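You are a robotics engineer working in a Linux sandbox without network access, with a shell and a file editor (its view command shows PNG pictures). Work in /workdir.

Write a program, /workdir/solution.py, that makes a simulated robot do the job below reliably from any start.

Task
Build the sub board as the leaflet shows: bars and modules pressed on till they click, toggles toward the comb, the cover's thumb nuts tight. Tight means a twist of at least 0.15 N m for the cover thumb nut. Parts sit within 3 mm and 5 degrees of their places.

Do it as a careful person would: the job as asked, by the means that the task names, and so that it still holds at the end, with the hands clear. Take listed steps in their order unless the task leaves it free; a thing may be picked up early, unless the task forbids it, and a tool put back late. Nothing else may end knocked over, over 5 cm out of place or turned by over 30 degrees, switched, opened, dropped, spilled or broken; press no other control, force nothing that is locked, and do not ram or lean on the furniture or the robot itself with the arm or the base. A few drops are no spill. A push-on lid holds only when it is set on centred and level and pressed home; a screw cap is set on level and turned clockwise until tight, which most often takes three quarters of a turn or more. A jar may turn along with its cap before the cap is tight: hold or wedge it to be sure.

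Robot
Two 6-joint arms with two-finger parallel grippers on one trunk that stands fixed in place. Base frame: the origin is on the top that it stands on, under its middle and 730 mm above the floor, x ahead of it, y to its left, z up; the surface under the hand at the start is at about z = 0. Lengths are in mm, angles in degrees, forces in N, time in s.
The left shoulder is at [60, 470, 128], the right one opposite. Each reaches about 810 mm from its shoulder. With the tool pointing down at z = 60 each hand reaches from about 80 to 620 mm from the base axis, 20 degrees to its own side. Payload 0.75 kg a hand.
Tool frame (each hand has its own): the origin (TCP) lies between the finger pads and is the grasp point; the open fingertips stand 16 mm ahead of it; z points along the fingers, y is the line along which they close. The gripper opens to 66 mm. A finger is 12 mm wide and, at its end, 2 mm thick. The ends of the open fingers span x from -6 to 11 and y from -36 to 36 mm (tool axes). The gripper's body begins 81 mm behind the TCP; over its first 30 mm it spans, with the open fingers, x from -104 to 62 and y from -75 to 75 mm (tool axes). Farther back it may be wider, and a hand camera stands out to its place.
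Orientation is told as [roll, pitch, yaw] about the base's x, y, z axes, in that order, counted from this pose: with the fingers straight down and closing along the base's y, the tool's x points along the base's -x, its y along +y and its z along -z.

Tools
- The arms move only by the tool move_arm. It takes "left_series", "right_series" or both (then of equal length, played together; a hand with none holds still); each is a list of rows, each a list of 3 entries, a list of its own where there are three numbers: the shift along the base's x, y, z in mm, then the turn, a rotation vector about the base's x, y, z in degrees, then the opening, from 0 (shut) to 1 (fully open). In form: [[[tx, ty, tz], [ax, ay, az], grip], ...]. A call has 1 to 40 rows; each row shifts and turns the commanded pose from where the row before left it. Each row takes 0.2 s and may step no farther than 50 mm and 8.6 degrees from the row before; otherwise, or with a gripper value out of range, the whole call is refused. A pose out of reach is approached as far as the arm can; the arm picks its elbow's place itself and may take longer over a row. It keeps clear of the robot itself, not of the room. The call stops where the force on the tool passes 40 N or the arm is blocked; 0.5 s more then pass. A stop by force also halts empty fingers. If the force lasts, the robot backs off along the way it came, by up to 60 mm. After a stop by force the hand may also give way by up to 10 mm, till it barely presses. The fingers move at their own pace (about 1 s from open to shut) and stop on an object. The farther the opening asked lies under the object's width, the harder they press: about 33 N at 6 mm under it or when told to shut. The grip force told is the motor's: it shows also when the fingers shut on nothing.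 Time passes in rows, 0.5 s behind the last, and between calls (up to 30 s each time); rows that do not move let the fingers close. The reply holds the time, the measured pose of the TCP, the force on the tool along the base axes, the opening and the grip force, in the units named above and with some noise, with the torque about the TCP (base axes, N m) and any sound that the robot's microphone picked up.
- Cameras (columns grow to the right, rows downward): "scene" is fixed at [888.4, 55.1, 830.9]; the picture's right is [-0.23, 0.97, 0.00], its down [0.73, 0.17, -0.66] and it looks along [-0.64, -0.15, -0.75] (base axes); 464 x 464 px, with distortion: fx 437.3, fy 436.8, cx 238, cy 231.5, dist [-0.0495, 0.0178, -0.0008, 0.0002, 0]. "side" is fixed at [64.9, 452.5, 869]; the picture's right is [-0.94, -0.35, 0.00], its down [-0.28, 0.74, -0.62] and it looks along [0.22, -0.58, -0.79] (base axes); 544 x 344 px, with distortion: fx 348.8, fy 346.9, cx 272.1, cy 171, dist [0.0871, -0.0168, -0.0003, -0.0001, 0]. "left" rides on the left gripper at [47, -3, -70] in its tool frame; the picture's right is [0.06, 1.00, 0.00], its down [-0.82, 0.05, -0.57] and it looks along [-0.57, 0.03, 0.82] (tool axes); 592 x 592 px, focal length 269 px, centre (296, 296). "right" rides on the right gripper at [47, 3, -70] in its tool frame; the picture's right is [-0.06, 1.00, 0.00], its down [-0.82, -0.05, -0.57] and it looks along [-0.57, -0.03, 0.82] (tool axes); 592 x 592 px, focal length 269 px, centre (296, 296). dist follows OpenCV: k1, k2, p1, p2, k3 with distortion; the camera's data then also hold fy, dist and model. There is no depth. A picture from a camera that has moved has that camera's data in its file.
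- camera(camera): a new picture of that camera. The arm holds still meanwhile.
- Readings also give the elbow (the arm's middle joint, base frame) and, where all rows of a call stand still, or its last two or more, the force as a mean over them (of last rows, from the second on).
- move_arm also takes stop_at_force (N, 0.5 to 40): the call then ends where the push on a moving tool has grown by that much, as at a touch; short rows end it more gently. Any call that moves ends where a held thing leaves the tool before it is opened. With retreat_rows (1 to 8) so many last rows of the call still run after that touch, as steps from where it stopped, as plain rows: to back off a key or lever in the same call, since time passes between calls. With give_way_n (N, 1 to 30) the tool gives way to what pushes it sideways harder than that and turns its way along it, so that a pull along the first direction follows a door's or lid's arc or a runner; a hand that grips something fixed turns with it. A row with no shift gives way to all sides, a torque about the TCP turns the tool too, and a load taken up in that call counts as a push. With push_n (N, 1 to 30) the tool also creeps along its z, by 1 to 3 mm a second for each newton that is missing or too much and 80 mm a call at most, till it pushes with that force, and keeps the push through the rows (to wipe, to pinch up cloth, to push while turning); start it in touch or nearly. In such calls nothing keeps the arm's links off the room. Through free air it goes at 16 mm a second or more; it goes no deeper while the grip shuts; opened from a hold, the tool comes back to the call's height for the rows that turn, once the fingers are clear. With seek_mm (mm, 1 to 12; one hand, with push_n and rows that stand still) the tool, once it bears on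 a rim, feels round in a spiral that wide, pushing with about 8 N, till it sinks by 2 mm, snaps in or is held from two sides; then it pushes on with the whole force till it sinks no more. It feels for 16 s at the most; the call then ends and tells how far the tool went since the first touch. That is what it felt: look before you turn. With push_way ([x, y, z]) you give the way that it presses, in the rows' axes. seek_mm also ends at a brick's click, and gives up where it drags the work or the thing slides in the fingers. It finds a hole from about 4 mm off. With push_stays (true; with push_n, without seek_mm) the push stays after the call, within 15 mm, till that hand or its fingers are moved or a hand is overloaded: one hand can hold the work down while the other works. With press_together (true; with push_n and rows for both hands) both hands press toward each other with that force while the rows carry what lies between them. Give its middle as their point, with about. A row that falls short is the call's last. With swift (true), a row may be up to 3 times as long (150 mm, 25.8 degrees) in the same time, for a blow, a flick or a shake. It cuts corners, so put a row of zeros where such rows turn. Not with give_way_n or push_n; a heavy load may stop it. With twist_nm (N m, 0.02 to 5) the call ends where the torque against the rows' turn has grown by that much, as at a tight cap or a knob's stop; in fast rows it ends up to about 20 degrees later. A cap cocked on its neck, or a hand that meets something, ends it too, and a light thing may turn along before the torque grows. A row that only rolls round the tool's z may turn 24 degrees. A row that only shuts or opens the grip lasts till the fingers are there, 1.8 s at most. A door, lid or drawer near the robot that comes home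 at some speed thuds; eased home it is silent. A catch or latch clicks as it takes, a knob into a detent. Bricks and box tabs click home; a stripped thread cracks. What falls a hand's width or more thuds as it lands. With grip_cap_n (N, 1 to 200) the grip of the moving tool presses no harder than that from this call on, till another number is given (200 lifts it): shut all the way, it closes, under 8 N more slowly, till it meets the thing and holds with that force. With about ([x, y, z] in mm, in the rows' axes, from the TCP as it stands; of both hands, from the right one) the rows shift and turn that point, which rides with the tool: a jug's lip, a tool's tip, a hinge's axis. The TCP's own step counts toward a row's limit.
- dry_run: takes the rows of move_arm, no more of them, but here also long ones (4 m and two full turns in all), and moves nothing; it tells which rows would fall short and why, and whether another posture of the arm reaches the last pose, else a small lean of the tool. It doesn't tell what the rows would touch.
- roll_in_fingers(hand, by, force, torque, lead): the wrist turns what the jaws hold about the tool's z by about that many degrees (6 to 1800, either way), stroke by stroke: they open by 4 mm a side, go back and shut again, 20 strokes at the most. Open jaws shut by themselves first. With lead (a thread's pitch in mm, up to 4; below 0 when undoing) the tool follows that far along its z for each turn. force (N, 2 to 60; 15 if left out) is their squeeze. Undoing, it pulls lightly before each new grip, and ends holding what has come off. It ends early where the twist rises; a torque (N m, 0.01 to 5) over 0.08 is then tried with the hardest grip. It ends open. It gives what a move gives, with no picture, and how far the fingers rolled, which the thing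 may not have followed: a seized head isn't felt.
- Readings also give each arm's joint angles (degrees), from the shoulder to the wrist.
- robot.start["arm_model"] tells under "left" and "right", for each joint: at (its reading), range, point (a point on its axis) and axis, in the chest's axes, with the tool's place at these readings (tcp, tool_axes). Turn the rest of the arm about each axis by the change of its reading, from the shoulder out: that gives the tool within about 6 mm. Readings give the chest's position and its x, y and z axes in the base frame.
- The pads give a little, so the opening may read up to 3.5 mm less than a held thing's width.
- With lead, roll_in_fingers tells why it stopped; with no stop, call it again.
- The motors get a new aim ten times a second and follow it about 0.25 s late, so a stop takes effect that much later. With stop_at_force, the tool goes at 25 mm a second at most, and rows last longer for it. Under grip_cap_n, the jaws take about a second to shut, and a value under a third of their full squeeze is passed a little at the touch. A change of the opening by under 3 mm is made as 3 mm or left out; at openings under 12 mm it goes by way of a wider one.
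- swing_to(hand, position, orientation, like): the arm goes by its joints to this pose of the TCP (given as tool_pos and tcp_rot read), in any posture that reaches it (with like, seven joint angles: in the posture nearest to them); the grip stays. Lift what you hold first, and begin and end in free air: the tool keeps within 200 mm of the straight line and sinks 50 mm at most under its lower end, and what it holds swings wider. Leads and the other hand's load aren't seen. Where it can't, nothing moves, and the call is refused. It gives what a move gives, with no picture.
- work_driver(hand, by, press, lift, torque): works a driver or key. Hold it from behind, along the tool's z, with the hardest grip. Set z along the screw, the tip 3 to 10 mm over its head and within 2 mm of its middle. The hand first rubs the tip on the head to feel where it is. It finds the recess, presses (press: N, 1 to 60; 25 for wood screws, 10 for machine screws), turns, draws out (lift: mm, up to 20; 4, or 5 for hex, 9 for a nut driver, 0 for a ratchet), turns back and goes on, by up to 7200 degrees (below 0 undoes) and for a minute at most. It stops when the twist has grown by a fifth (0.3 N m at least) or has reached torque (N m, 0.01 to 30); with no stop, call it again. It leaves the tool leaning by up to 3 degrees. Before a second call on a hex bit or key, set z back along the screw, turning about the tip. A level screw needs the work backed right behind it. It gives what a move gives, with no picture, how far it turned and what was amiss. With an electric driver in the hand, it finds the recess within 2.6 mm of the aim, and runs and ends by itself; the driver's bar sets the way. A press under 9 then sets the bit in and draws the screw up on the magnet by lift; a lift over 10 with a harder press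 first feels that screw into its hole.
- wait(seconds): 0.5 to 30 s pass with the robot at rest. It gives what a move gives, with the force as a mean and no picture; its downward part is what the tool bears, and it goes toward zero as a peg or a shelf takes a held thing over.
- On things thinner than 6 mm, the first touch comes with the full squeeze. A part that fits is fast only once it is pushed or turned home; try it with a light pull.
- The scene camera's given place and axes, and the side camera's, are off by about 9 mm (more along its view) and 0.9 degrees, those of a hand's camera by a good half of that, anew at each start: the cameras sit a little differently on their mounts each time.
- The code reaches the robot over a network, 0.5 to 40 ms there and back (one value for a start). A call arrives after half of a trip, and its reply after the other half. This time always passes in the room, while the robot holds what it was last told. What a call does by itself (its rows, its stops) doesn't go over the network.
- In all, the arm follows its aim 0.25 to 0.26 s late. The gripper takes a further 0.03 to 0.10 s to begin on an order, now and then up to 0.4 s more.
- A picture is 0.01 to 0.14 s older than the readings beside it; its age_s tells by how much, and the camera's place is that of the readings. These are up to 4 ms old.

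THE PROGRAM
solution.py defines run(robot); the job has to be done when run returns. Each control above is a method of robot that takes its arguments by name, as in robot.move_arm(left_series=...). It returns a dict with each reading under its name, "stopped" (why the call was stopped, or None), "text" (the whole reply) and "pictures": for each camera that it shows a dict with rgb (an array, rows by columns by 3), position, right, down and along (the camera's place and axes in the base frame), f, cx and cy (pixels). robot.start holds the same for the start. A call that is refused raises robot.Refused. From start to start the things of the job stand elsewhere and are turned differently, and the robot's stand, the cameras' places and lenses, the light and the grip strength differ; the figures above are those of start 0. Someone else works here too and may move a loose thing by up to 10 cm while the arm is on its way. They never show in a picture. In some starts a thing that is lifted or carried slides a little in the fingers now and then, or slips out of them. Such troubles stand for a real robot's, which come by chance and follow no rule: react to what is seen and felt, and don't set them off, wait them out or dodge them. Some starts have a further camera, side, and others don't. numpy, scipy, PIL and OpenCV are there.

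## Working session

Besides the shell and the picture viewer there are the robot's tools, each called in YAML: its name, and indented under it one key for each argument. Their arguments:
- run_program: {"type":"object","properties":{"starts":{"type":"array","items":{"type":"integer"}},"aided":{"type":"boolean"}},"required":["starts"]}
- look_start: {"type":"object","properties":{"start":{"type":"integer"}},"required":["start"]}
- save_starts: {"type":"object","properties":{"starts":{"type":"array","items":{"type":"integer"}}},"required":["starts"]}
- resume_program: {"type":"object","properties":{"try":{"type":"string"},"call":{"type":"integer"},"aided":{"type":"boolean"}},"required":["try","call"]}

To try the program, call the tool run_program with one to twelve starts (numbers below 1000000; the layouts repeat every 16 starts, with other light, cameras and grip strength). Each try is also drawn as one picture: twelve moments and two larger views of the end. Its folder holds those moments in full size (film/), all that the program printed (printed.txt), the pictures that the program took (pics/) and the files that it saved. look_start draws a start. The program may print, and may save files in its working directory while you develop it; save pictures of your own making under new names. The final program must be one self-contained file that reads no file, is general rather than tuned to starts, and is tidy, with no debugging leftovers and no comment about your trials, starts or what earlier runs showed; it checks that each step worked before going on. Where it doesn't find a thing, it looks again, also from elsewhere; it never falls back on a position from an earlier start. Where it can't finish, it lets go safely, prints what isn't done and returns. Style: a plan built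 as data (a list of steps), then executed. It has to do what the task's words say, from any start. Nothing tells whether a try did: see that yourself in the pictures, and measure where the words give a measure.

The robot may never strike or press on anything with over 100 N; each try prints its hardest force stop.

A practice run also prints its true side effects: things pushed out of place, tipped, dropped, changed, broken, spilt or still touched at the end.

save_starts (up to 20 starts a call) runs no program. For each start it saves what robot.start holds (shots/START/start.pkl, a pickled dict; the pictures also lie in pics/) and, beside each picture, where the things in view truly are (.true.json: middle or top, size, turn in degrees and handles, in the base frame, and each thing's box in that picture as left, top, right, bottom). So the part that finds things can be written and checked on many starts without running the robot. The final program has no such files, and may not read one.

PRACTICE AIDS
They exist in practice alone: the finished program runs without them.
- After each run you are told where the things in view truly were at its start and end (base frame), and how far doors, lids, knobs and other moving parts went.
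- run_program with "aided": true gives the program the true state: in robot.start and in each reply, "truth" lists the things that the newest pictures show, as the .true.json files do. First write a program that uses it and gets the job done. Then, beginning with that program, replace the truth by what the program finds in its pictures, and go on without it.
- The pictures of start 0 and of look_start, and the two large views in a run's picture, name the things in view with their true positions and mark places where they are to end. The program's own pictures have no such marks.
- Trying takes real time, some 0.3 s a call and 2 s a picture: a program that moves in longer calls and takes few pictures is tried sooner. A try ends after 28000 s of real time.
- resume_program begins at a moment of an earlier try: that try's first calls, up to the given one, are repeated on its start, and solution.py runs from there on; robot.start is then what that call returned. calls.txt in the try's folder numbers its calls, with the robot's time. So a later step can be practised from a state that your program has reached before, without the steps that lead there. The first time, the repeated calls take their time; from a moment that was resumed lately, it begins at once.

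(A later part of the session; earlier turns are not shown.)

```bash
cd /workdir/dev; cat src/10_geometry* src/20_shapes*
```

```text
import functools
import itertools
from collections import namedtuple

import cv2
import numpy as np
from scipy.spatial import ConvexHull
from scipy.spatial.transform import Rotation

# ----------------------------------------------------------------------------------------------
# Poses: 4 x 4 matrices, in mm and degrees
# ----------------------------------------------------------------------------------------------
X, Y, Z = np.eye(3)
RAD = np.pi / 180


def unit(v):
    v = np.asarray(v, float)
    return v / np.maximum(np.linalg.norm(v, axis=-1, keepdims=True), 1e-12)


def turn(rotvec):
    return Rotation.from_rotvec(np.asarray(rotvec, float), degrees=True).as_matrix()


def rotvec(matrix):
    return Rotation.from_matrix(matrix).as_rotvec(degrees=True)


def pose(place=(0, 0, 0), axes=np.eye(3)):
    result = np.zeros(np.broadcast_shapes(np.shape(place)[:-1], np.shape(axes)[:-2]) + (4, 4))
    result[..., :3, :3], result[..., :3, 3], result[..., 3, 3] = axes, place, 1
    return result


def inverse(frame):
    return pose(-frame[:3, :3].T @ frame[:3, 3], frame[:3, :3].T)


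def carry(frame, points):
    return np.asarray(points, float) @ frame[:3, :3].T + frame[:3, 3]


def carry_all(frames, points):
    return points @ np.swapaxes(frames[:, :3, :3], 1, 2) + frames[:, None, :3, 3]


def shifted(frame, shift):
    return pose(frame[..., :3, 3] + shift, frame[..., :3, :3])


def nudged(frame, step):
    """The frame shifted by step[:3] and turned about its own origin by step[3:]."""
    return pose(frame[:3, 3] + step[:3], turn(step[3:]) @ frame[:3, :3])


def offset(frame, start):
    """The step that nudges start to frame."""
    return np.r_[frame[:3, 3] - start[:3, 3], rotvec(frame[:3, :3] @ start[:3, :3].T)]


def angle(a, b):
    return np.degrees(np.arccos(np.clip(np.sum(unit(a) * unit(b), axis=-1), -1, 1)))


def swing(start, end):
    """The smallest turn that takes one direction to another."""
    axis = np.cross(start, end)
    if np.linalg.norm(axis) < 1e-9:
        axis = np.cross(start, X if abs(unit(start)[0]) < 0.9 else Y)
    return turn(unit(axis) * angle(start, end))


def line(start, end, count=12):
    """Frames on the straight way from start to end."""
    steps = np.linspace(0, 1, count)[:, None] * offset(end, start)
    return pose(start[:3, 3] + steps[:, :3], turn(steps[:, 3:]) @ start[:3, :3])


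def wrapped(degrees):
    return (degrees + 180) % 360 - 180


# ----------------------------------------------------------------------------------------------
# Shapes made of boxes and upright rods
# ----------------------------------------------------------------------------------------------
COLOURS = {
    'wood': (161, 140, 112), 'board': (83, 66, 54), 'strip': (110, 91, 67), 'white': (231, 226, 219),
    'case': (186, 180, 170), 'grey': (96, 95, 95), 'black': (56, 54, 54), 'dark': (22, 21, 21),
    'steel': (128, 126, 125), 'brass': (111, 86, 43), 'copper': (125, 67, 38), 'red': (194, 65, 58),
    'yellow': (209, 170, 50), 'blue': (60, 88, 147), 'orange': (243, 126, 59), 'green': (62, 122, 71),
    'gloss': (57, 55, 53), 'paper': (192, 180, 164)}
MATERIALS = list(COLOURS)
PALETTE = np.array(list(COLOURS.values()), float)
PAINT = 0.04
Solid = namedtuple('Solid', 'low high material round sharp')


def box(x, y, z, material, sharp=True):
    """A box from three ranges; a single number stands for a width about zero."""
    spans = np.array([sorted(s) if np.ndim(s) else (-s / 2, s / 2) for s in (x, y, z)], float)
    return Solid(spans[:, 0], spans[:, 1], material, False, sharp)


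def rod(x, y, diameter, z, material, sharp=True):
    return box(around(x, diameter), around(y, diameter), z, material, sharp)._replace(round=True)


def around(middle, width):
    return middle - width / 2, middle + width / 2


def paint(z):
    return z, z + PAINT


def lattice(solid, spacing):
    """Points all over the faces of a solid's box."""
    ticks = [np.linspace(a, b, int(np.ceil((b - a) / spacing)) + 1) for a, b in zip(solid.low, solid.high)]
    points = np.array(list(itertools.product(*ticks)))
    return points[(np.isclose(points, solid.low) | np.isclose(points, solid.high)).any(1)]


class Shape:
    """Solids, and the sample points along their edges and along thin dark lines."""

    def __init__(self, solids, spacing, lines=()):
        self.solids = solids
        self.low = np.array([s.low for s in solids])
        self.high = np.array([s.high for s in solids])
        self.round = np.array([s.round for s in solids])
        self.material = np.array([MATERIALS.index(s.material) for s in solids])
        self.bounds = np.array([self.low.min(0), self.high.max(0)])
        self.middle = self.bounds.mean(0)
        self.radius = np.linalg.norm(self.bounds[1] - self.middle)
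        self.spacing = spacing
        runs = [run for i, s in enumerate(solids) if s.sharp for run in self._runs(i, s)]
        runs += [self._run(-1 - i, np.array(a, float), np.array(b, float)) for i, (a, b) in enumerate(lines)]
        runs = np.vstack(runs + [np.zeros((0, 7))])
        runs = runs[np.unique(np.round(runs[:, :6] * 4), axis=0, return_index=True)[1]]
        runs = runs[self.distance(runs[:, :3]) > -0.1]
        self.points, self.tangents, self.owner = runs[:, :3], runs[:, 3:6], runs[:, 6].astype(int)

    def _run(self, owner, start, end):
        count = int(round(np.linalg.norm(end - start) / self.spacing))
        along = (np.arange(count)[:, None] + 0.5) / max(count, 1)
        return np.c_[start + along * (end - start), np.tile(np.r_[unit(end - start), owner], (count, 1))]

    def _runs(self, owner, solid):
        low, high = solid.low, solid.high
        levels = [high[2]] if high[2] - low[2] < 0.3 else [low[2], high[2]]
        if solid.round:
            radius, middle = (high[0] - low[0]) / 2, (low + high) / 2
            count = max(10, int(2 * np.pi * radius / self.spacing))
            a = np.arange(count) * 2 * np.pi / count
            for z in levels:
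                yield np.c_[middle[0] + radius * np.cos(a), middle[1] + radius * np.sin(a), 0 * a + z,
                            -np.sin(a), np.cos(a), 0 * a, 0 * a + owner]
            return
        for z in levels:
            for y in (low[1], high[1]):
                yield self._run(owner, np.array([low[0], y, z]), np.array([high[0], y, z]))
            for x in (low[0], high[0]):
                yield self._run(owner, np.array([x, low[1], z]), np.array([x, high[1], z]))
        for x, y in itertools.product((low[0], high[0]), (low[1], high[1])):
            yield self._run(owner, np.array([x, y, low[2]]), np.array([x, y, high[2]]))

    def edges(self, eye):
        """Points, tangents and owners of all edges, with the rods' outlines as seen from eye."""
        runs = [np.c_[self.points, self.tangents, self.owner]]
        for i in np.flatnonzero(self.round & (self.high[:, 2] - self.low[:, 2] > 2)):
            middle, radius = (self.low[i, :2] + self.high[i, :2]) / 2, (self.high[i, 0] - self.low[i, 0]) / 2
            away = eye[:2] - middle
            if self.solids[i].sharp and np.hypot(*away) > 1.05 * radius:
                for a in np.arctan2(away[1], away[0]) + np.array([1, -1]) * np.arccos(radius / np.hypot(*away)):
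                    foot = middle + radius * np.array([np.cos(a), np.sin(a)])
                    runs.append(self._run(i, np.r_[foot, self.low[i, 2]], np.r_[foot, self.high[i, 2]]))
        runs = np.vstack(runs)
        return runs[:, :3], runs[:, 3:6], runs[:, 6].astype(int)

    def distance(self, points):
        """Signed distance of points from the nearest solid."""
        half = (self.high - self.low) / 2
        rel = np.abs(points[:, None] - (self.low + half))
        gap = rel - half
        if self.round.any():
            gap[:, self.round, 0] = np.hypot(rel[:, self.round, 0], rel[:, self.round, 1]) - half[self.round, 0]
            gap[:, self.round, 1] = -1e3
        outside = np.sqrt((np.maximum(gap, 0) ** 2).sum(2))
        return (outside + np.minimum(gap.max(2), 0)).min(1)

    def cast(self, eye, rays):
        """For each ray from eye: how far it runs, and the solid and the normal that it meets."""
        slope = (1 / np.where(np.abs(rays) < 1e-9, 1e-9, rays)).astype(np.float32)
        near, far = [], []
        for k in range(3):
            a = slope[:, k, None] * (self.low[:, k] - eye[k]).astype(np.float32)
            b = slope[:, k, None] * (self.high[:, k] - eye[k]).astype(np.float32)
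            near.append(np.minimum(a, b))
            far.append(np.maximum(a, b))
        if self.round.any():
            rel = eye[:2] - (self.low + self.high)[self.round, :2] / 2
            flat = np.maximum((rays[:, :2] ** 2).sum(1), 1e-12)[:, None]
            mid = -(rays[:, :2] @ rel.T) / flat
            square = mid ** 2 - ((rel ** 2).sum(1) - ((self.high - self.low)[self.round, 0] / 2) ** 2) / flat
            half = np.where(square > 0, np.sqrt(np.abs(square)), -1.0)
            for k in range(2):
                near[k][:, self.round], far[k][:, self.round] = mid - half, mid + half
        enter = np.maximum(np.maximum(near[0], near[1]), near[2])
        enter[(enter > np.minimum(np.minimum(far[0], far[1]), far[2])) | (enter <= 0)] = np.inf
        rows, solid = np.arange(len(rays)), enter.argmin(1)
        depth = enter[rows, solid]
        axis = np.argmax([n[rows, solid] for n in near], axis=0)
        normal = -np.eye(3)[axis] * np.sign(rays)
        side = self.round[solid] & (axis < 2) & np.isfinite(depth)
        if side.any():
            spot = eye + rays[side] * depth[side, None] - (self.low + self.high)[solid[side]] / 2
            normal[side] = unit(spot * [1, 1, 0])
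        return depth, solid, normal


class Body:
    def __init__(self, name, shape, frame=None):
        self.name, self.shape, self.frame = name, shape, frame

    def middle(self):
        return carry(self.frame, self.shape.middle)

    def corners(self):
        return carry(self.frame, list(itertools.product(*self.shape.bounds.T)))

    def moved(self, frame):
        return Body(self.name, self.shape, frame)


Hits = namedtuple('Hits', 'depth body material normal')


def cast(bodies, eye, rays):
    """What each ray meets first among the bodies."""
    count = len(rays)
    hits = Hits(np.full(count, np.inf), np.full(count, -1), np.full(count, -1), np.zeros((count, 3)))
    for index, body in enumerate(bodies):
        start, way = carry(inverse(body.frame), eye), rays @ body.frame[:3, :3]
        with np.errstate(divide='ignore', invalid='ignore'):
            a, b = (body.shape.bounds[0] - start) / way, (body.shape.bounds[1] - start) / way
        enter, leave = np.minimum(a, b).max(1), np.maximum(a, b).min(1)
        rows = np.flatnonzero((enter <= leave) & (leave > 0) & (enter < hits.depth))
        if len(rows):
            depth, solid, normal = body.shape.cast(start, way[rows])
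            first = depth < hits.depth[rows]
            rows = rows[first]
            hits.depth[rows], hits.body[rows] = depth[first], index
            hits.material[rows] = body.shape.material[solid[first]]
            hits.normal[rows] = normal[first] @ body.frame[:3, :3].T
    return hits
# ----------------------------------------------------------------------------------------------
# The kit. Its frame has the table at z = 0, x away from the robot and y to the left.
# ----------------------------------------------------------------------------------------------
BOARD_X, BOARD_Y, BOARD_TOP = (186, 509.5), (-513, 330.3), 15
CASE_X, CASE_Y = 288, -93
FLOOR, WALL_TOP, RAIL_TOP, POST_TOP, STUD_TOP = 18.9, 46.7, 26.2, 86.2, 97.5
SLOT = 18
MODULE_FOOT = 21
STUDS = [(CASE_X - 66, CASE_Y + 100), (CASE_X + 66, CASE_Y - 100)]
MODULE_NESTS = [(408, 197, 2), (408, 112, 2), (263, 152, 1), (263, 87, 1), (263, 277, 1), (408, 272, 1),
                (263, 215, 1), (448, 37, 1)]


def outward(middle, side, start, width):
    return middle + side * start, middle + side * (start + width)


def case_solids():
    x, y = CASE_X, CASE_Y
    near, far = outward(x, -1, 87.2, 2.8), outward(x, 1, 87.2, 2.8)
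    solids = [box(around(x, 180), around(y, 234.7), (BOARD_TOP, FLOOR), 'case'),
              box(near, around(y, 234.7), (BOARD_TOP, WALL_TOP), 'case'),
              box(far, around(y, 234.7), (BOARD_TOP, 26.2), 'case'),
              box(around(x, 35), around(y, 181), (FLOOR, RAIL_TOP), 'steel')]
    for side, colour in ((1, 'green'), (-1, 'blue')):
        solids += [box(far, outward(y, side, 15, 25), (BOARD_TOP, WALL_TOP), 'case'),
                   box(far, outward(y, side, 70, 47.35), (BOARD_TOP, WALL_TOP), 'case'),
                   box(around(x, 180), outward(y, side, 114.55, 2.8), (BOARD_TOP, WALL_TOP), 'case'),
                   box(around(x, 39.4), outward(y, side, 90.5, 8), (FLOOR, 40.1), 'grey'),
                   box(around(x + 60, 9), around(y + side * 43, 50), paint(FLOOR), colour),
                   box(around(x, 60), outward(y, side, 117.8, 8.5), (BOARD_TOP, 26.4), 'strip')]
        solids += [box(outward(x, side, 90.3, 8.5), around(y + 93 * k, 30), (BOARD_TOP, 26.4), 'strip')
                   for k in (-1, 0, 1)]
        for end in (1, -1):
            solids.append(box(around(x + 60, 19), outward(y + side * 43, end, 35.65, 1.9), (FLOOR, 23.5), 'case'))
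            solids += [box(outward(x + 60, k, 7.6, 1.9), outward(y + side * 43, end, 20.1, 16), (FLOOR, 23.5),
                           'case') for k in (1, -1)]
    for stud in STUDS:
        solids += [rod(*stud, 12, (FLOOR, POST_TOP), 'white'), rod(*stud, 4.6, (POST_TOP, STUD_TOP), 'steel')]
    return solids


def board_solids():
    solids = [box(BOARD_X, BOARD_Y, (0, BOARD_TOP), 'board'),
              box((408, 444), around(-113, 7), (BOARD_TOP, 26.2), 'strip', sharp=False)]
    for side in (1, -1):
        solids += [box(around(x, 60), outward(y, side, 9 * poles + 0.2, 4.2), (BOARD_TOP, 22.4), 'strip')
                   for x, y, poles in MODULE_NESTS]
        solids += [box(outward(223, side, 6.4, 3.6), around(-363 + 70 * k, 28), (BOARD_TOP, 20.6), 'strip')
                   for k in (-1, 0, 1)]
        solids.append(box(around(436, 16), around(-113 + side * 36, 7), (BOARD_TOP, 26.2), 'strip'))
    return solids


RAIL_LINES = [[(CASE_X + x, CASE_Y + k * SLOT, RAIL_TOP) for x in (-16.5, 16.5)] for k in range(-4, 5)]
CASE = Body('case', Shape(case_solids(), 3, RAIL_LINES), pose())
BOARD = Body('board', Shape(board_solids(), 4), pose())
LEAFLET = Body('leaflet', Shape([box((0, 3), (-310, 120), (0, 330), 'paper')], 8),
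               pose((526.6, 0, 0), turn(27.5 * Y)))
TABLE = Shape([box((-200, 900), (-900, 900), (-20, 0), 'wood', sharp=False)], 50)
STAND = Shape([rod(0, 0, 104, (0, 900), 'grey', sharp=False)]
              + [rod(60, y, size, (0, top), 'dark', sharp=False)
                 for y in (470, -470) for size, top in ((220, 22), (140, 190))], 50)

# ----------------------------------------------------------------------------------------------
# The parts. Each has its origin under its middle and stands as it does in the finished board.
# rests: which of its directions may point down, and the cost of setting it down so (None: never).
# pinches: where and along what the fingers may close on it. twins: the turns that leave it alike.
# ----------------------------------------------------------------------------------------------
Kind = namedtuple('Kind', 'shape rests pinches twins')
Pinch = namedtuple('Pinch', 'point axis width cost')
ONE_WAY, TWO_WAYS, ANY_WAY = ([pose(axes=turn(a * Z)) for a in range(0, 360, step)] for step in (360, 180, 30))


def module(poles, colour=None, holes=()):
    width, shoulder = SLOT * poles - 0.5, 49.3 if colour else 39.3
    solids = [box(82, width, (5.3, shoulder), 'case'), box(44.8, width, (shoulder, 71.3), 'case')]
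    solids += [box(outward(0, side, 17.7, 23.3), width, (0, shoulder), 'case') for side in (1, -1)]
    if colour:
        solids += [box(40.6, width - 2.5, paint(71.3), colour),
                   box((-15.6, -8.1), width - 5.7, (71.3, 79), colour),
                   box((-8, 0.8), width - 6.2, paint(71.3 + PAINT), 'black')]
        solids += [rod(x, SLOT * (k - (poles - 1) / 2), 6.3, paint(shoulder), 'grey')
                   for x in (-27, 27) for k in range(poles)]
        solids += [box((-37, -32), around(y, 8.8), paint(shoulder), 'black') for y in holes]
    pinches = [Pinch((0, -1.0 * (poles == 1), 62), X, 45, 0), Pinch((0, 0, 58), Y, width, 3)]
    pinches += [Pinch((x, 0, 26), Y, width, 4) for x in (-26, 26)]
    pinches += [Pinch((x, 0, shoulder / 2), Z, shoulder, 4) for x in (-32, 32)]
    rests = [(-Z, 0), (Y, 0), (-Y, 0), (X, None), (-X, None)]
    return Kind(Shape(solids, 2.5), rests, pinches, ONE_WAY if colour else TWO_WAYS)


def bar(colour):
    solids = [box(13.6, 69.4, (0, 19.8), colour), box(6.6, 63.6, (19.8, 25.6), 'brass')]
    solids += [rod(0, 9 * k, 4.9, (25.6, 26.2), 'steel') for k in range(-3, 4)]
    pinches = [Pinch((0, 0, 13), X, 14, 0)] + [Pinch((x, y, 13), Z, 26, abs(y) / 6) for x in (-2, 2) for y in (0, -20, 20)]
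    return Kind(Shape(solids, 2), [(-Z, 0), (X, 0), (Y, 3), (Z, None)], pinches, TWO_WAYS)


def entry():
    solids = [box(outward(0, side, 2.3, 3), 35.7, (0, 22.6), 'grey') for side in (1, -1)]
    solids.append(box(4.6, 29.1, (3, 22.6), 'grey'))
    pinches = [Pinch((0, 0, 15), X, 11, 0), Pinch((0, 0, 11.5), X, 11, 1)]
    pinches += [Pinch((x, 0, 11.5), Y, 36, 1) for x in (-2.8, 2.8)]
    return Kind(Shape(solids, 1.5), [(-Z, 0), (X, 0), (Z, None), (Y, None)], pinches, TWO_WAYS)


def comb():
    solids = [box(6, 103.8, (9.8, 22.8), 'grey'), box((-22, -3), 20, (9.8, 22.8), 'grey')]
    solids += [box(2.6, around(SLOT * (k - 2.5), 6.6), (0, 9.8), 'copper') for k in range(6)]
    rests = [(unit((-0.43, 0, -0.9)), 0), (X, 0), (Z, 0), (unit((-0.9, 0, -0.43)), None)]
    return Kind(Shape(solids, 2), rests, [Pinch((-12, 0, 18.5), Y, 20, 0)] + [Pinch((0, y, 17), X, 6, 4) for y in (-24, 24)], ONE_WAY)


def cover():
    top, solids = (39.5, 42.4), []
    for side in (1, -1):
        solids += [box(outward(0, side, 87, 3), 235, (0, top[1]), 'white'),
                   box(180, outward(0, side, 114.5, 3), (0, top[1]), 'white'),
                   box(outward(0, side, 23.2, 66.8), 235, top, 'white'),
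                   box(180, outward(0, side, 91.3, 26.2), top, 'white'),
                   box(around(side * 46, 10), 99, (top[1], 54.6), 'steel'),
                   rod(side * 66, -side * 100, 6.8, paint(top[1]), 'dark')]
    return Kind(Shape(solids, 4), [(-Z, 0)], [Pinch((x, 0, 49.5), X, 10, 0) for x in (-46, 46)], TWO_WAYS)


def nut():
    solids = [rod(0, 0, 25, (4, 16.4), 'gloss'), rod(0, 0, 15.8, (PAINT, 4), 'gloss'), rod(0, 0, 5.5, paint(0), 'dark')]
    pinches = [Pinch((0, 0, 10.5), X, 25, 0), Pinch((0, 0, 8.5), X, 25, 0.5)]
    return Kind(Shape(solids, 1.5), [(-Z, 0), (Y, 2), (Z, None)], pinches, ANY_WAY)


class Part(Body):
    """A loose part. frame is None while its place is unknown."""

    def __init__(self, name, kind, nest=None):
        super().__init__(name, kind.shape)
        self.kind, self.seated, self.last_seen = kind, False, None
        self.nest = None if nest is None else pose(nest)


# ----------------------------------------------------------------------------------------------
# The gripper, in its tool frame. A finger's y counts from its inner face.
# ----------------------------------------------------------------------------------------------
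FULL_OPENING = 66.0
TIP, PAD_X, PAD_DEPTH = 16.0, 2.5, 5.0
FINGER_CORNERS = np.array([(-1.58, -0.16, 15.36), (8.19, 0.29, 16.64), (-26.99, 6.97, -53.9), (16.41, 20.33, -25.94),
                           (1.46, 2.0, -2.68), (-17.8, 7.39, -55.95), (18.53, 6.26, -39.66)])
FINGER_LINES = [(0, 2, 0.03, 0.95, 24, 1.0), (0, 1, 0.2, 0.8, 4, 1.0), (1, 3, 0.04, 0.85, 20, 1.0),
                (4, 5, 0.05, 0.9, 12, 0.4), (1, 6, 0.1, 0.9, 8, 0.15)]
FINGER_HULL = np.vstack([FINGER_CORNERS[:4], FINGER_CORNERS[:2] + 2.5 * Y,
                         [(19, 28, -41), (-29, 8, -62), (-22, 12, -75), (-22, 30, -75), (-7, 32, -60),
                          (27, 6, -58), (23, 32, -60)]])
HAND_BOXES = [box(48, 150, (-105, -78), 'black'), box((-104, -30), 50, (-135, -81), 'black'),
              box((24, 62), 36, (-100, -66), 'black'), box(60, 76, (-190, -105), 'black')]


def both_fingers(points, opening):
    return np.vstack([points * (1, side, 1) + (0, side * opening / 2, 0) for side in (1, -1)])


def finger_skin():
    """Points on the edges of a finger: close ones near its tip, and wider ones further up."""
    corners = FINGER_HULL
    pairs = [(0, 1), (0, 2), (1, 11), (4, 9), (5, 3), (3, 6), (4, 3), (6, 12), (9, 12), (2, 11)]
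    points = np.vstack([np.linspace(corners[a], corners[b], int(np.linalg.norm(corners[a] - corners[b]) / 2.5) + 1)
                        for a, b in pairs])
    return points[points[:, 2] > -8], points[points[:, 2] <= -8][::3]


FINGER_END, FINGER_SHANK = finger_skin()
HAND_SKIN = np.vstack([lattice(solid, 18) for solid in HAND_BOXES])
```

```bash
cd /workdir/dev; cat src/30_vision* src/35_search*
```

```text
# ----------------------------------------------------------------------------------------------
# Pictures, and fitting shapes to their edges
# ----------------------------------------------------------------------------------------------
class View:
    """A picture, its camera's frame, and the fingers that stand in front of it."""

    def __init__(self, picture, frame, blinds=()):
        self.rgb = np.asarray(picture['rgb'], np.float32)
        self.focal = picture['f']
        self.centre = np.array([picture['cx'], picture['cy']]) - 0.5
        if np.any(picture.get('dist', 0)):
            lens = np.array([[self.focal, 0, self.centre[0]], [0, picture['fy'], self.centre[1]], [0, 0, 1]])
            ideal = lens.copy()
            ideal[1, 1] = self.focal
            self.rgb = cv2.undistort(self.rgb, lens, np.asarray(picture['dist'], float), None, ideal)
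        self.size = np.array(self.rgb.shape[1::-1])
        self.frame, self.blinds, self.located = frame, blinds, False

    @property
    def eye(self):
        return self.frame[:3, 3]

    def project(self, points):
        local = carry(inverse(self.frame), points)
        depth = local[..., 2]
        return self.centre + self.focal * local[..., :2] / np.maximum(depth, 1e-3)[..., None], depth

    def inside(self, pixels, margin=0):
        return np.all((pixels >= margin) & (pixels <= self.size - 1 - margin), axis=-1)

    def local_rays(self, pixels):
        return np.c_[(pixels - self.centre) / self.focal, np.ones(len(pixels))]

    def rays(self, pixels):
        return self.local_rays(pixels) @ self.frame[:3, :3].T

    def blind_depth(self, pixels):
        """How far along each pixel's ray a finger begins."""
        rays, depth = self.local_rays(pixels), np.full(len(pixels), np.inf)
        for planes in self.blinds:
            rate = rays @ planes[:, :3].T
            reach = -planes[:, 3] / np.where(np.abs(rate) < 1e-9, 1e-9, rate)
            enter = np.where(rate < 0, reach, 0).max(1)
            leave = np.where(rate >= 0, reach, np.inf).min(1)
            depth = np.where(enter < leave, np.minimum(depth, enter), depth)
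        return depth

    def sample(self, pixels):
        grid = pixels.astype(np.float32).reshape(len(pixels), -1, 2)
        values = cv2.remap(self.rgb, grid, None, cv2.INTER_LINEAR, borderMode=cv2.BORDER_REPLICATE)
        return values.reshape(pixels.shape[:-1] + (3,))


Edges = namedtuple('Edges', 'points tangents owner contrast weight')


def image_normals(view, points, tangents):
    pixels, depth = view.project(points)
    way = unit(view.project(points + 0.1 * tangents)[0] - pixels)
    return pixels, np.c_[-way[:, 1], way[:, 0]], depth


def seen_edges(view, body, scene, most=700):
    """The body's edge points that show in the view, and the change of colour expected across each."""
    points, tangents, owner = body.shape.edges(carry(inverse(body.frame), view.eye))
    world, way = carry(body.frame, points), tangents @ body.frame[:3, :3].T
    pixels, normals, depth = image_normals(view, world, way)
    length = np.linalg.norm(np.cross(way, unit(world - view.eye)), axis=1) * body.shape.spacing * view.focal
    length /= np.maximum(depth, 1)
    rows = np.flatnonzero(view.inside(pixels, 4) & (depth > 15) & (length > 0.25))
    rows = rows[::len(rows) // (4 * most) + 1]
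    across = np.array([-1.4, -0.12, 0.12, 1.4])
    probes = (pixels[rows, None] + across[:, None] * normals[rows, None]).reshape(-1, 2)
    hits = cast([body] + [b for b in scene if b.name != body.name], view.eye, view.rays(probes))
    reach, material, own = hits.depth.reshape(-1, 4), hits.material.reshape(-1, 4), hits.body.reshape(-1, 4) == 0
    facing, depth = hits.normal.reshape(-1, 4, 3), depth[rows]
    reach = np.minimum(reach, 1e5)

    def differ(i, j, jump):
        return ((material[:, i] != material[:, j]) | ((facing[:, i] * facing[:, j]).sum(1) < 0.6)
                | (np.abs(reach[:, i] - reach[:, j]) > jump))

    stroke = owner[rows] < 0
    slack = 0.5 + depth / 200
    on_it = ((np.abs(reach[:, 1:3] - depth[:, None]) < slack[:, None]) & own[:, 1:3]).any(1)
    good = on_it & (reach[:, 1:3].min(1) > depth - slack) & (stroke | differ(1, 2, 2 * slack))
    wide = (pixels[rows, None] + np.array([-3, 3])[:, None] * normals[rows, None]).reshape(-1, 2)
    good &= view.blind_depth(wide).reshape(-1, 2).min(1) > depth
    colour = PALETTE[material] * (0.65 + 0.35 * facing[..., 2:])
    contrast = np.log(colour[:, 2] / colour[:, 1])
    same = material[:, 1] == material[:, 2]
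    contrast[(material[:, 1:3] < 0).any(1) | stroke] = 0
    weight = np.minimum(length[rows] / 4, 1.0) * np.where(same & ~stroke, 0.4, 1.0)
    weight *= np.where(differ(0, 1, 12 * slack) | differ(2, 3, 12 * slack), 0.25, 1.0)
    keep = np.flatnonzero(good)
    keep = keep[::len(keep) // most + 1]
    rows = rows[keep]
    return Edges(points[rows], tangents[rows], owner[rows], contrast[keep], weight[keep])


STEP = 0.5


def edge_profiles(view, pixels, normals, edges, span):
    """How well the picture shows each edge, at half-pixel steps across it."""
    steps = np.arange(-span - 2.5, span + 2.6, STEP)
    spots = pixels[:, None] + steps[:, None] * normals[:, None]
    along = 1.3 * np.c_[normals[:, 1], -normals[:, 0]][:, None]
    colour = (view.sample(spots) + view.sample(spots + along) + view.sample(spots - along)) / 3
    x = np.arange(-5, 6) * STEP
    bell = np.exp(-x ** 2 / (2 * 0.7 ** 2))
    level = cv2.filter2D(colour, -1, np.full((1, 11), 1 / 11))[:, 5:-5] + 25
    slope = cv2.filter2D(colour, -1, (x * bell / (x * x * bell).sum())[None])[:, 5:-5]
    slope /= cv2.blur(level, (21, 1))
    size = np.linalg.norm(edges.contrast, axis=1)[:, None]
    signed = (slope * unit(edges.contrast)[:, None]).sum(2)
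    vague = np.clip(1 - size / 1.2, 0.1, 1)
    response = np.maximum(signed, 0) * (1 - vague) + vague * np.linalg.norm(slope, axis=2)
    dark = edges.owner < 0
    if dark.any():
        curve = (x * x - (x * x * bell).sum() / bell.sum()) * bell
        ridge = cv2.filter2D(colour[dark], -1, (curve / np.abs(curve).sum())[None])[:, 5:-5] / level[dark]
        response[dark] = 3 * np.maximum(ridge.mean(2), 0)
    return response ** 2 / (response ** 2 + 0.06 ** 2), response


def profile_peaks(quality, response, span):
    """Offsets of the profiles' peaks, and their strength (zero where there is no peak)."""
    left, mid, right = response[:, :-2], response[:, 1:-1], response[:, 2:]
    peak = (mid > left) & (mid >= right)
    fine = np.where(peak, 0.5 * (right - left) / np.maximum(2 * mid - left - right, 1e-9), 0)
    places = (np.arange(1, response.shape[1] - 1) + fine) * STEP - span
    beside = cv2.dilate(mid, np.ones((1, 11), np.uint8))
    strength = np.where(peak, quality[:, 1:-1] * mid / np.maximum(beside, 1e-9), 0)
    best = np.argsort(-strength, axis=1)[:, :8]
    return np.take_along_axis(places, best, 1), np.take_along_axis(strength, best, 1)


def edge_rates(view, world, normals, pivot):
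    """Pixels that each edge point moves across its edge as its body is nudged about pivot."""
    local = carry(inverse(view.frame), world)
    push = np.c_[normals, -(normals * local[:, :2]).sum(1) / local[:, 2]] * (view.focal / local[:, 2:])
    push = push @ view.frame[:3, :3].T
    return np.c_[push, np.cross(world - pivot, push) * RAD]


def match_peaks(places, strength, expected, width):
    """Each edge point's likeliest offset, and how far to trust it."""
    odds = strength * np.exp(-0.5 * ((places - expected[:, None]) / width) ** 2)
    best = odds.argmax(1)
    rows = np.arange(len(best))
    return places[rows, best], odds[rows, best] ** 2 / (odds.sum(1) + 0.15) ** 2 * 1.3, odds[rows, best]


Fit = namedtuple('Fit', 'step spread score support')
PIXEL_NOISE = 1.3


def fit_step(rates, weight, quality, response, span, mean, spread, rng, search):
    """The small step, near a prior, that best lays edge points on their peaks."""
    places, strength = profile_peaks(quality, response, span)
    stiffness = np.linalg.inv(spread)
    starts = [np.zeros(6)]
    if search:
        some = np.arange(len(weight))[::len(weight) // 250 + 1]
        blur = max(1.2, span / 12)
        soft = cv2.GaussianBlur(cv2.dilate(quality[some], np.ones((1, 3), np.uint8)), (0, 1), blur / STEP)
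        trials = mean + rng.normal(size=(search, 6)) @ np.linalg.cholesky(spread).T
        for narrow in (0.35, 0.15, 0):
            moves = trials @ rates[some].T
            index = np.clip(np.rint((moves + span) / STEP), 0, soft.shape[1] - 1).astype(int)
            worth = (soft[np.arange(len(some)), index] * (np.abs(moves) < span)) @ weight[some]
            worth *= 1 - 0.004 * (((trials - mean) @ stiffness) * (trials - mean)).sum(1)
            order, leaders = np.argsort(-worth)[:300], []
            while len(order) and len(leaders) < (24 if narrow else 5):
                leaders.append(order[0])
                order = order[np.sqrt(((moves[order] - moves[order[0]]) ** 2).mean(1)) > blur]
            trials = trials[leaders]
            if narrow:
                jitter = rng.normal(size=(len(trials), search // 40, 6)) @ np.linalg.cholesky(spread).T
                jitter[:, 0] = 0
                trials = (trials[:, None] + narrow * jitter).reshape(-1, 6)
        starts += list(trials)
    fits = []
    for step in starts:
        for width in ((2.5, 2.0, 1.5, 1.2, 1.0, 0.8) if search else (1.5, 1.2, 1.0, 0.8, 0.8)):
            target, trust, _ = match_peaks(places, strength, rates @ step, width)
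            scaled = rates.T * (trust * weight / PIXEL_NOISE ** 2)
            total = scaled @ rates + stiffness
            step = np.linalg.solve(total, scaled @ target + stiffness @ mean)
        score = match_peaks(places, strength, rates @ step, 0.8)[2] @ weight
        worth = score - 0.25 * (step - mean) @ stiffness @ (step - mean)
        fits.append((worth, Fit(step, np.linalg.inv(total), score / weight.sum(), weight.sum())))
    return max(fits, key=lambda f: f[0])[1]


def fit_frame(start, spread, measure, search=2000, rounds=3):
    """Fits a frame near start. measure(frame, span) gives rates, weights and profiles of edge points."""
    rng, frame, fit = np.random.default_rng(1), start, Fit(np.zeros(6), spread, 0.0, 0.0)
    wide = spread
    for k in range(rounds):
        hunt = search if k == 0 or (k == 1 and np.trace(wide) > 0) else 0
        found = measure(frame, wide if hunt else None)
        if found is None:
            return start, Fit(np.zeros(6), spread, 0.0, 0.0)
        rates, weight, quality, response, span = found
        mean = offset(start, frame)
        fit = fit_step(rates, weight, quality, response, span, mean if k == 0 or not hunt else 0 * mean,
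                       wide if hunt else spread, rng, hunt)
        frame = nudged(frame, fit.step)
        wide = spread * (0.12 if span > 14 and k == 0 and rounds > 3 else 0)
    return frame, fit


def measure_edges(groups, spread, sign=1):
    """Profiles for groups of (view, world points, world tangents, edges, pivot)."""
    placed = []
    for view, world, way, edges, pivot in groups:
        if len(world):
            pixels, normals, _ = image_normals(view, world, way)
            placed.append((view, pixels, normals, edges, sign * edge_rates(view, world, normals, pivot)))
    if sum(len(p[1]) for p in placed) < 8:
        return None
    rates = np.vstack([p[4] for p in placed])
    span = 5
    if spread is not None:
        span = int(np.clip(2.6 * np.percentile(np.sqrt(((rates @ spread) * rates).sum(1)), 80) + 2, 6, 60))
    profiles = [edge_profiles(*p[:4], span) for p in placed]
    return (rates, np.concatenate([p[3].weight for p in placed]), np.vstack([p[0] for p in profiles]),
            np.vstack([p[1] for p in profiles]), span)


def edge_group(view, body, scene, pivot, most=700):
    edges = seen_edges(view, body, scene, most)
    return view, carry(body.frame, edges.points), edges.tangents @ body.frame[:3, :3].T, edges, pivot


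def fit_camera(view, marks, scene, spread, search=2000, rounds=3):
    """Moves the view's camera so that the marks, bodies with known places, match the picture."""
    def measure(frame, wide):
        view.frame = frame
        return measure_edges([edge_group(view, mark, scene, view.eye) for mark in marks], wide, -1)

    view.frame, fit = fit_frame(view.frame, spread, measure, search, rounds)
    return fit


def fit_body(views, body, scene, spread, search=2000, rounds=3):
    """The body's frame that matches the views best. It turns about its middle, as spread says."""
    centre = pose(body.shape.middle)

    def measure(frame, wide):
        trial = body.moved(frame @ inverse(centre))
        return measure_edges([edge_group(view, trial, scene, frame[:3, 3], 400) for view in views], wide)

    frame, fit = fit_frame(body.frame @ centre, spread, measure, search, rounds)
    return frame @ inverse(centre), fit


def doubt(shift, rotation, axes=np.eye(3)):
    """A covariance for nudges, from standard deviations along and about the given axes."""
    both = np.kron(np.eye(2), axes)
    return both @ np.diag(np.r_[np.ones(3) * shift, np.ones(3) * rotation] ** 2) @ both.T
# ----------------------------------------------------------------------------------------------
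# Searching pictures for a part: by its colours first, then by its edges
# ----------------------------------------------------------------------------------------------
WORK_AREA = np.array([(30, -640, -5), (640, 400, 130)])
CELL = 2
Skin = namedtuple('Skin', 'points normals material area')
Find = namedtuple('Find', 'frame fit fill worth')
NEUTRAL = [MATERIALS.index(name) for name in ('white', 'case', 'grey', 'steel', 'black', 'gloss', 'dark')]
BELIEVED = 0.72


def tint(rgb):
    """Two measures of hue and one of brightness."""
    red, green, blue = np.moveaxis(np.log(np.asarray(rgb, np.float32) + 12), -1, 0)
    return np.stack([red - blue, green - (red + blue) / 2, (red + green + blue) / 3], axis=-1)


def tint_density(tints, usual, glossy):
    """How likely each tint is for a material whose usual tint is given."""
    hue = np.hypot(*usual[:2])
    way = usual[:2] / max(hue, 1e-6)
    widths = np.array([0.06 + 0.12 * hue, 0.02 + 0.05 * hue, 0.6 if glossy else 0.38], np.float32)
    away = tints - usual.astype(np.float32)
    if hue > 0.15:
        away = away @ np.array([[way[0], -way[1], 0], [way[1], way[0], 0], [0, 0, 1]], np.float32)
    return (1 + ((away / widths) ** 2).sum(-1) / 6) ** -4.5 / widths.prod()


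@functools.cache
def skin_of(shape):
    """Sample points of a shape's outside, each with the area that it stands for."""
    pitch, rows = shape.radius / 45, []
    for axis, side in itertools.product(range(3), (1, -1)):
        ticks = [np.arange(low + pitch / 2, high, pitch) for low, high in shape.bounds.T]
        ticks[axis] = [shape.middle[axis]]
        eye = shape.middle + 2000 * side * np.eye(3)[axis]
        rays = (np.array(list(itertools.product(*ticks))) - eye) / 2000
        depth, solid, normal = shape.cast(eye, rays)
        met = np.isfinite(depth)
        rows.append(np.c_[eye + rays[met] * depth[met, None], normal[met], shape.material[solid[met]],
                          pitch ** 2 * np.abs(normal[met, axis])])
    rows, kept = np.vstack(rows), []
    for material in np.unique(rows[:, 6]):
        own = np.random.default_rng(0).permutation(rows[rows[:, 6] == material])
        share = len(own) / len(rows)
        kept.append(own[:int(220 * share) + 14])
        kept[-1][:, 7] *= len(own) / len(kept[-1]) * (2.5 if share < 0.1 else 1)
    kept = np.vstack(kept).astype(np.float32)
    return Skin(kept[:, :3], kept[:, 3:6], kept[:, 6].astype(int), kept[:, 7])


class Evidence:
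    """For each spot of a view: how much more it looks like each material than like the known scene."""

    def __init__(self, view, scene):
        self.view = view
        self.size = view.size // CELL
        columns, rows = np.meshgrid(*(np.arange(n) for n in self.size))
        pixels = CELL * np.c_[columns.ravel(), rows.ravel()] + (CELL - 1) / 2
        self.rays = view.rays(pixels)
        hits = cast(scene, view.eye, self.rays)
        blind = cv2.erode(view.blind_depth(pixels).reshape(rows.shape), np.ones((3, 3), np.uint8)).ravel()
        self.depth = np.minimum(hits.depth, blind)
        self.material = np.where(blind < hits.depth, MATERIALS.index('black'), hits.material)
        self.open = (blind > hits.depth) & np.isfinite(hits.depth)
        tints = tint(cv2.resize(view.rgb, tuple(self.size), interpolation=cv2.INTER_AREA)).reshape(-1, 3)
        usual = tint(PALETTE)
        some = np.flatnonzero(self.open & (self.depth < 2 * view.eye[2]) & (hits.normal[:, 2] > 0.7))[::7]
        for _ in range(5 if len(some) else 0):
            away = tints[some] - usual[self.material[some]]
            agree = np.exp(-0.5 * ((away / (0.1, 0.05, 0.4)) ** 2).sum(1))
            usual += agree @ away / (agree.sum() + 5)
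        self.density = np.array([tint_density(tints, colour - 0.15 * Z, name == 'gloss')
                                 for name, colour in zip(MATERIALS, usual)])
        self.weigh()
        self.drop_large(False)

    def weigh(self):
        expected = np.zeros(len(self.depth), np.float32)
        for material in np.unique(self.material[self.material >= 0]):
            near = cv2.dilate((self.material == material).astype(np.uint8).reshape(self.size[::-1]), None)
            expected = np.maximum(expected, self.density[material] * near.ravel())
        anything = expected + 0.1 * self.density.max(0) + 0.1
        self.odds = np.maximum(np.log(self.density / anything + 1e-6), -2.3) / 2.3 * self.open

    def drop_large(self, everywhere):
        """Leaves out unexplained patches that are too wide for a small part, or only those of the floor."""
        strange = (self.odds[NEUTRAL].max(0) > 0.2) | (self.material == MATERIALS.index('dark'))
        width = int(48 * self.view.focal / max(self.view.eye[2], 60) / CELL)
        patches = cv2.medianBlur(strange.astype(np.uint8).reshape(self.size[::-1]), 5)
        patches = cv2.morphologyEx(patches, cv2.MORPH_OPEN, cv2.getStructuringElement(cv2.MORPH_ELLIPSE, (width, width)))
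        aside = self.view.eye[1] + self.rays[:, 1] * np.minimum(self.depth, 1e4) < BOARD_Y[0] - 30
        self.open &= (cv2.dilate(patches, None, iterations=2).ravel() == 0) | ~(everywhere | aside)
        self.odds *= self.open

    def add(self, body):
        hits = cast([body], self.view.eye, self.rays)
        first = hits.depth < self.depth
        self.depth[first], self.material[first] = hits.depth[first], hits.material[first]
        self.weigh()

    def likeness(self, skin, frames):
        """For each frame: the area of the skin that looks right less what looks wrong, and all that shows."""
        seen = (inverse(self.view.frame) @ frames).astype(np.float32)
        local = carry_all(seen, skin.points)
        depth = np.maximum(local[..., 2], 1)
        facing = -np.einsum('fnk,fnk->fn', skin.normals @ np.swapaxes(seen[:, :3, :3], 1, 2), local)
        column, row = (((self.view.centre[k] + 0.5 + self.view.focal * local[..., k] / depth) / CELL).astype(int)
                       for k in (0, 1))
        inside = (column > 0) & (column < self.size[0]) & (row > 0) & (row < self.size[1])
        index = np.where(inside, row * self.size[0] + column, 0)
        shows = inside & (depth < self.depth[index] + 4) & self.open[index]
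        area = np.maximum(facing, 0) / np.linalg.norm(local, axis=2) * skin.area * shows
        area *= 0.35 + 0.65 * np.maximum(frames[:, 2, :3].astype(np.float32) @ skin.normals.T, 0)
        return (area * self.odds[skin.material, index]).sum(1), area.sum(1)

    def spots(self, skin, near, reach):
        """Points of the known scene that seem hidden by the skin's materials, their rays, and how surely."""
        odds = self.odds[np.unique(skin.material)].max(0).astype(np.float32).reshape(self.size[::-1])
        odds = cv2.blur(odds, (3, 3)).ravel()
        rows = np.flatnonzero((odds > 0.3) & self.open)
        points = self.view.eye + self.rays[rows] * self.depth[rows, None]
        wanted = (np.all((points > WORK_AREA[0]) & (points < WORK_AREA[1]), axis=1)
                  & (np.linalg.norm(points[:, :2] - near[:2], axis=1) < reach))
        return np.c_[points, self.rays[rows], odds[rows] ** 2 * self.depth[rows] ** 2][wanted]


def laid_down(shape, relief, places, axes):
    """Frames of a shape with these axes and its middle over these places, lowered till it touches."""
    frames = pose(places - axes @ shape.middle, axes)
    points = carry_all(frames, shape.points[::len(shape.points) // 200 + 1])
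    frames[:, 2, 3] -= (points[..., 2] - relief.under(points, -2)).min(1)
    return frames


def difference(kind, frames, frame):
    """How far the part's corners move at most between each of the frames and frame, twins counted alike."""
    corners = np.array(list(itertools.product(*kind.shape.bounds.T)))
    there = carry_all(frame @ np.array(kind.twins), corners)
    return np.linalg.norm(carry_all(frames, corners)[:, None] - there, axis=3).max(2).min(1)


def leaders(kind, frames, worth, among, count):
    """The best frames that are unlike each other and not all at one spot."""
    order, best = np.flatnonzero(among)[np.argsort(-worth[among])[:600]], []
    places = carry_all(frames, kind.shape.middle[None])[:, 0, :2]
    while len(order) and len(best) < count:
        best.append(order[0])
        order = order[difference(kind, frames[order], frames[best[-1]]) > 0.4 * kind.shape.radius]
        same_spot = np.linalg.norm(places - places[best[-1]], axis=1) < kind.shape.radius
        if same_spot[best].sum() >= 0.6 * count:
            order = order[~same_spot[order]]
    return best


def guesses(kind, evidence, relief, near, reach, spurned):
    """The likeliest frames of a part by its colours, level ones and leaning ones."""
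    rng, shape, skin = np.random.default_rng(2), kind.shape, skin_of(kind.shape)
    spots = [e.spots(skin, near, reach) for e in evidence]
    evidence = [e for e, found in zip(evidence, spots) if len(found) > 3]
    if not evidence:
        return []

    def chance(places):
        """Less for places off the board's end, and near those that have been looked into."""
        odds = np.exp(np.minimum(places[:, 1] - BOARD_Y[0] + 50, 0) / 35)
        for place in spurned:
            odds[np.linalg.norm(places[:, :2] - place[:2], axis=1) < 1.3 * shape.radius] *= 0.02
        return odds

    total, spots = 2500, np.vstack(spots)
    weights = spots[:, 6] * chance(spots)
    spots = spots[rng.choice(len(spots), total, p=weights / weights.sum())]
    rests = np.array([swing(down, -Z) for down, _ in kind.rests])
    axes = turn(rng.uniform(0, 360, (total, 1)) * Z) @ rests[rng.integers(len(rests), size=total)]
    height = np.abs(axes[:, 2]) @ (shape.bounds[1] - shape.bounds[0]) * rng.uniform(0.3, 1, total)
    places = spots[:, :3] + spots[:, 3:6] * (height / np.minimum(spots[:, 5], -0.3))[:, None]
    for scale, count in ((1, 40), (0.6, 26), (0.35, 16), (0.2, 12), (0.1, 8), (0, 6)):
        frames = laid_down(shape, relief, places, axes)
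        worth = sum(e.likeness(skin, frames)[0] for e in evidence)
        worth = np.where(frames[:, 2, 3] < 110, np.minimum(worth, worth * chance(places)), -np.inf)
        rest = np.array([angle(axes @ down, -Z) < 1 for down, _ in kind.rests])
        level = rest.any(0)
        best = leaders(kind, frames, worth, level, count) + leaders(kind, frames, worth, ~level, count // 2)
        best = list(dict.fromkeys(best + [i for own in rest for i in leaders(kind, frames, worth, own, count // 6)]))
        if scale:
            parents = np.repeat(best, 30)
            jitter = rng.normal(size=(len(parents), 6)) * scale * np.r_[[0.3 * shape.radius] * 3, 25, 25, 25]
            jitter[:, 3:5] *= rng.random((len(parents), 1)) < np.where(level[parents, None], 0.25, 1)
            jitter[::30] = 0
            places, axes = places[parents] + jitter[:, :3], turn(jitter[:, 3:]) @ axes[parents]
    return [frames[i] for i in best if worth[i] > 0.3 * worth.max() > 0]


def confirm(part, frame, evidence, scene, relief, spread):
    """Fits the part's edges near frame, lying level if it will, and weighs the result."""
    shape, skin = part.shape, skin_of(part.shape)
    views = [e.view for e in evidence if e.likeness(skin, frame[None])[1][0] > 0.1 * shape.radius ** 2]

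    def weighed(frame, fit):
        right, area = np.sum([e.likeness(skin, frame[None]) for e in evidence], axis=0)[:, 0]
        fill = right / max(area, 0.35 * shape.radius ** 2)
        hover = frame[2, 3] - laid_down(shape, relief, carry(frame, shape.middle), frame[None, :3, :3])[0, 2, 3]
        return Find(frame, fit, fill, fit.score * min(1, fit.support / 12) + fill / 2 - max(abs(hover) - 2, 0) / 30)

    free = weighed(*fit_body(views, part.moved(frame), scene, spread, 600))
    axes = free.frame[:3, :3]
    down = min((axes @ down for down, _ in part.kind.rests), key=lambda down: down[2])
    if angle(down, -Z) > 16 or free.worth < BELIEVED - 0.25:
        return free
    frame = laid_down(shape, relief, carry(free.frame, shape.middle), (swing(down, -Z) @ axes)[None])[0]
    level = weighed(*fit_body(views, part.moved(frame), scene, doubt((2, 2, 0.6), (0.4, 0.4, 3)), 200, 2))
    return level if level.worth > free.worth - 0.04 else free._replace(worth=free.worth - 0.04)


def look_alikes(part, relief):
    """The part's frame, and for a small part also its frame upside down."""
    frames = [part.frame]
    if part.shape.radius < 25:
        axes = part.frame[:3, :3] @ turn(180 * Y)
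        frames.append(laid_down(part.shape, relief, part.middle(), axes[None])[0])
    return frames


def search(part, evidence, scene, relief, near=np.zeros(2), reach=np.inf):
    """The best find of the part within reach of near, or None."""
    spurned = []
    for _ in range(3):
        frames = guesses(part.kind, evidence, relief, near, reach, spurned)
        finds = [confirm(part, frame, evidence, scene, relief, doubt(2 + part.shape.radius / 30, 5)) for frame in frames]
        best = max(finds, key=lambda find: find.worth, default=None)
        if best is None or best.worth > BELIEVED:
            return best
        spurned += [carry(frame, part.shape.middle) for frame in frames[:2]]
    return None


def search_all(parts, views, scene):
    """Gives frames to those of the parts that the views show: the large ones first, the surest first."""
    scene, evidence = list(scene), [Evidence(view, scene) for view in views]

    def accept(part, find):
        part.frame = find.frame
        scene.append(part)
        for e in evidence:
            e.add(part)

    relief = Relief(scene)
    for part in parts:
        if part.nest is not None and part.last_seen is None:
            find = confirm(part, part.nest, evidence, scene, relief, doubt(1.5, 1))
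            if find.worth > BELIEVED + 0.05:
                accept(part, find)
    for least in (1e6, 8e4, 2e4, 0):
        wanted = [part for part in parts if part.frame is None and np.ptp(part.shape.bounds, axis=0).prod() > least]
        if least == 2e4:
            for e in evidence:
                e.drop_large(True)
        while wanted:
            relief = Relief(scene)
            finds = [(search(part, evidence, scene, relief), part) for part in {p.shape: p for p in wanted}.values()]
            finds = sorted((pair for pair in finds if pair[0]), key=lambda pair: -pair[0].worth)
            taken = []
            for find, part in finds:
                if all(np.linalg.norm(carry(find.frame, part.shape.middle) - other.middle()) > other.shape.radius
                       for other in taken):
                    accept(part, find)
                    taken.append(part)
            wanted = [part for part in wanted if part.frame is None and any(part.shape is p.shape for _, p in finds)]
```

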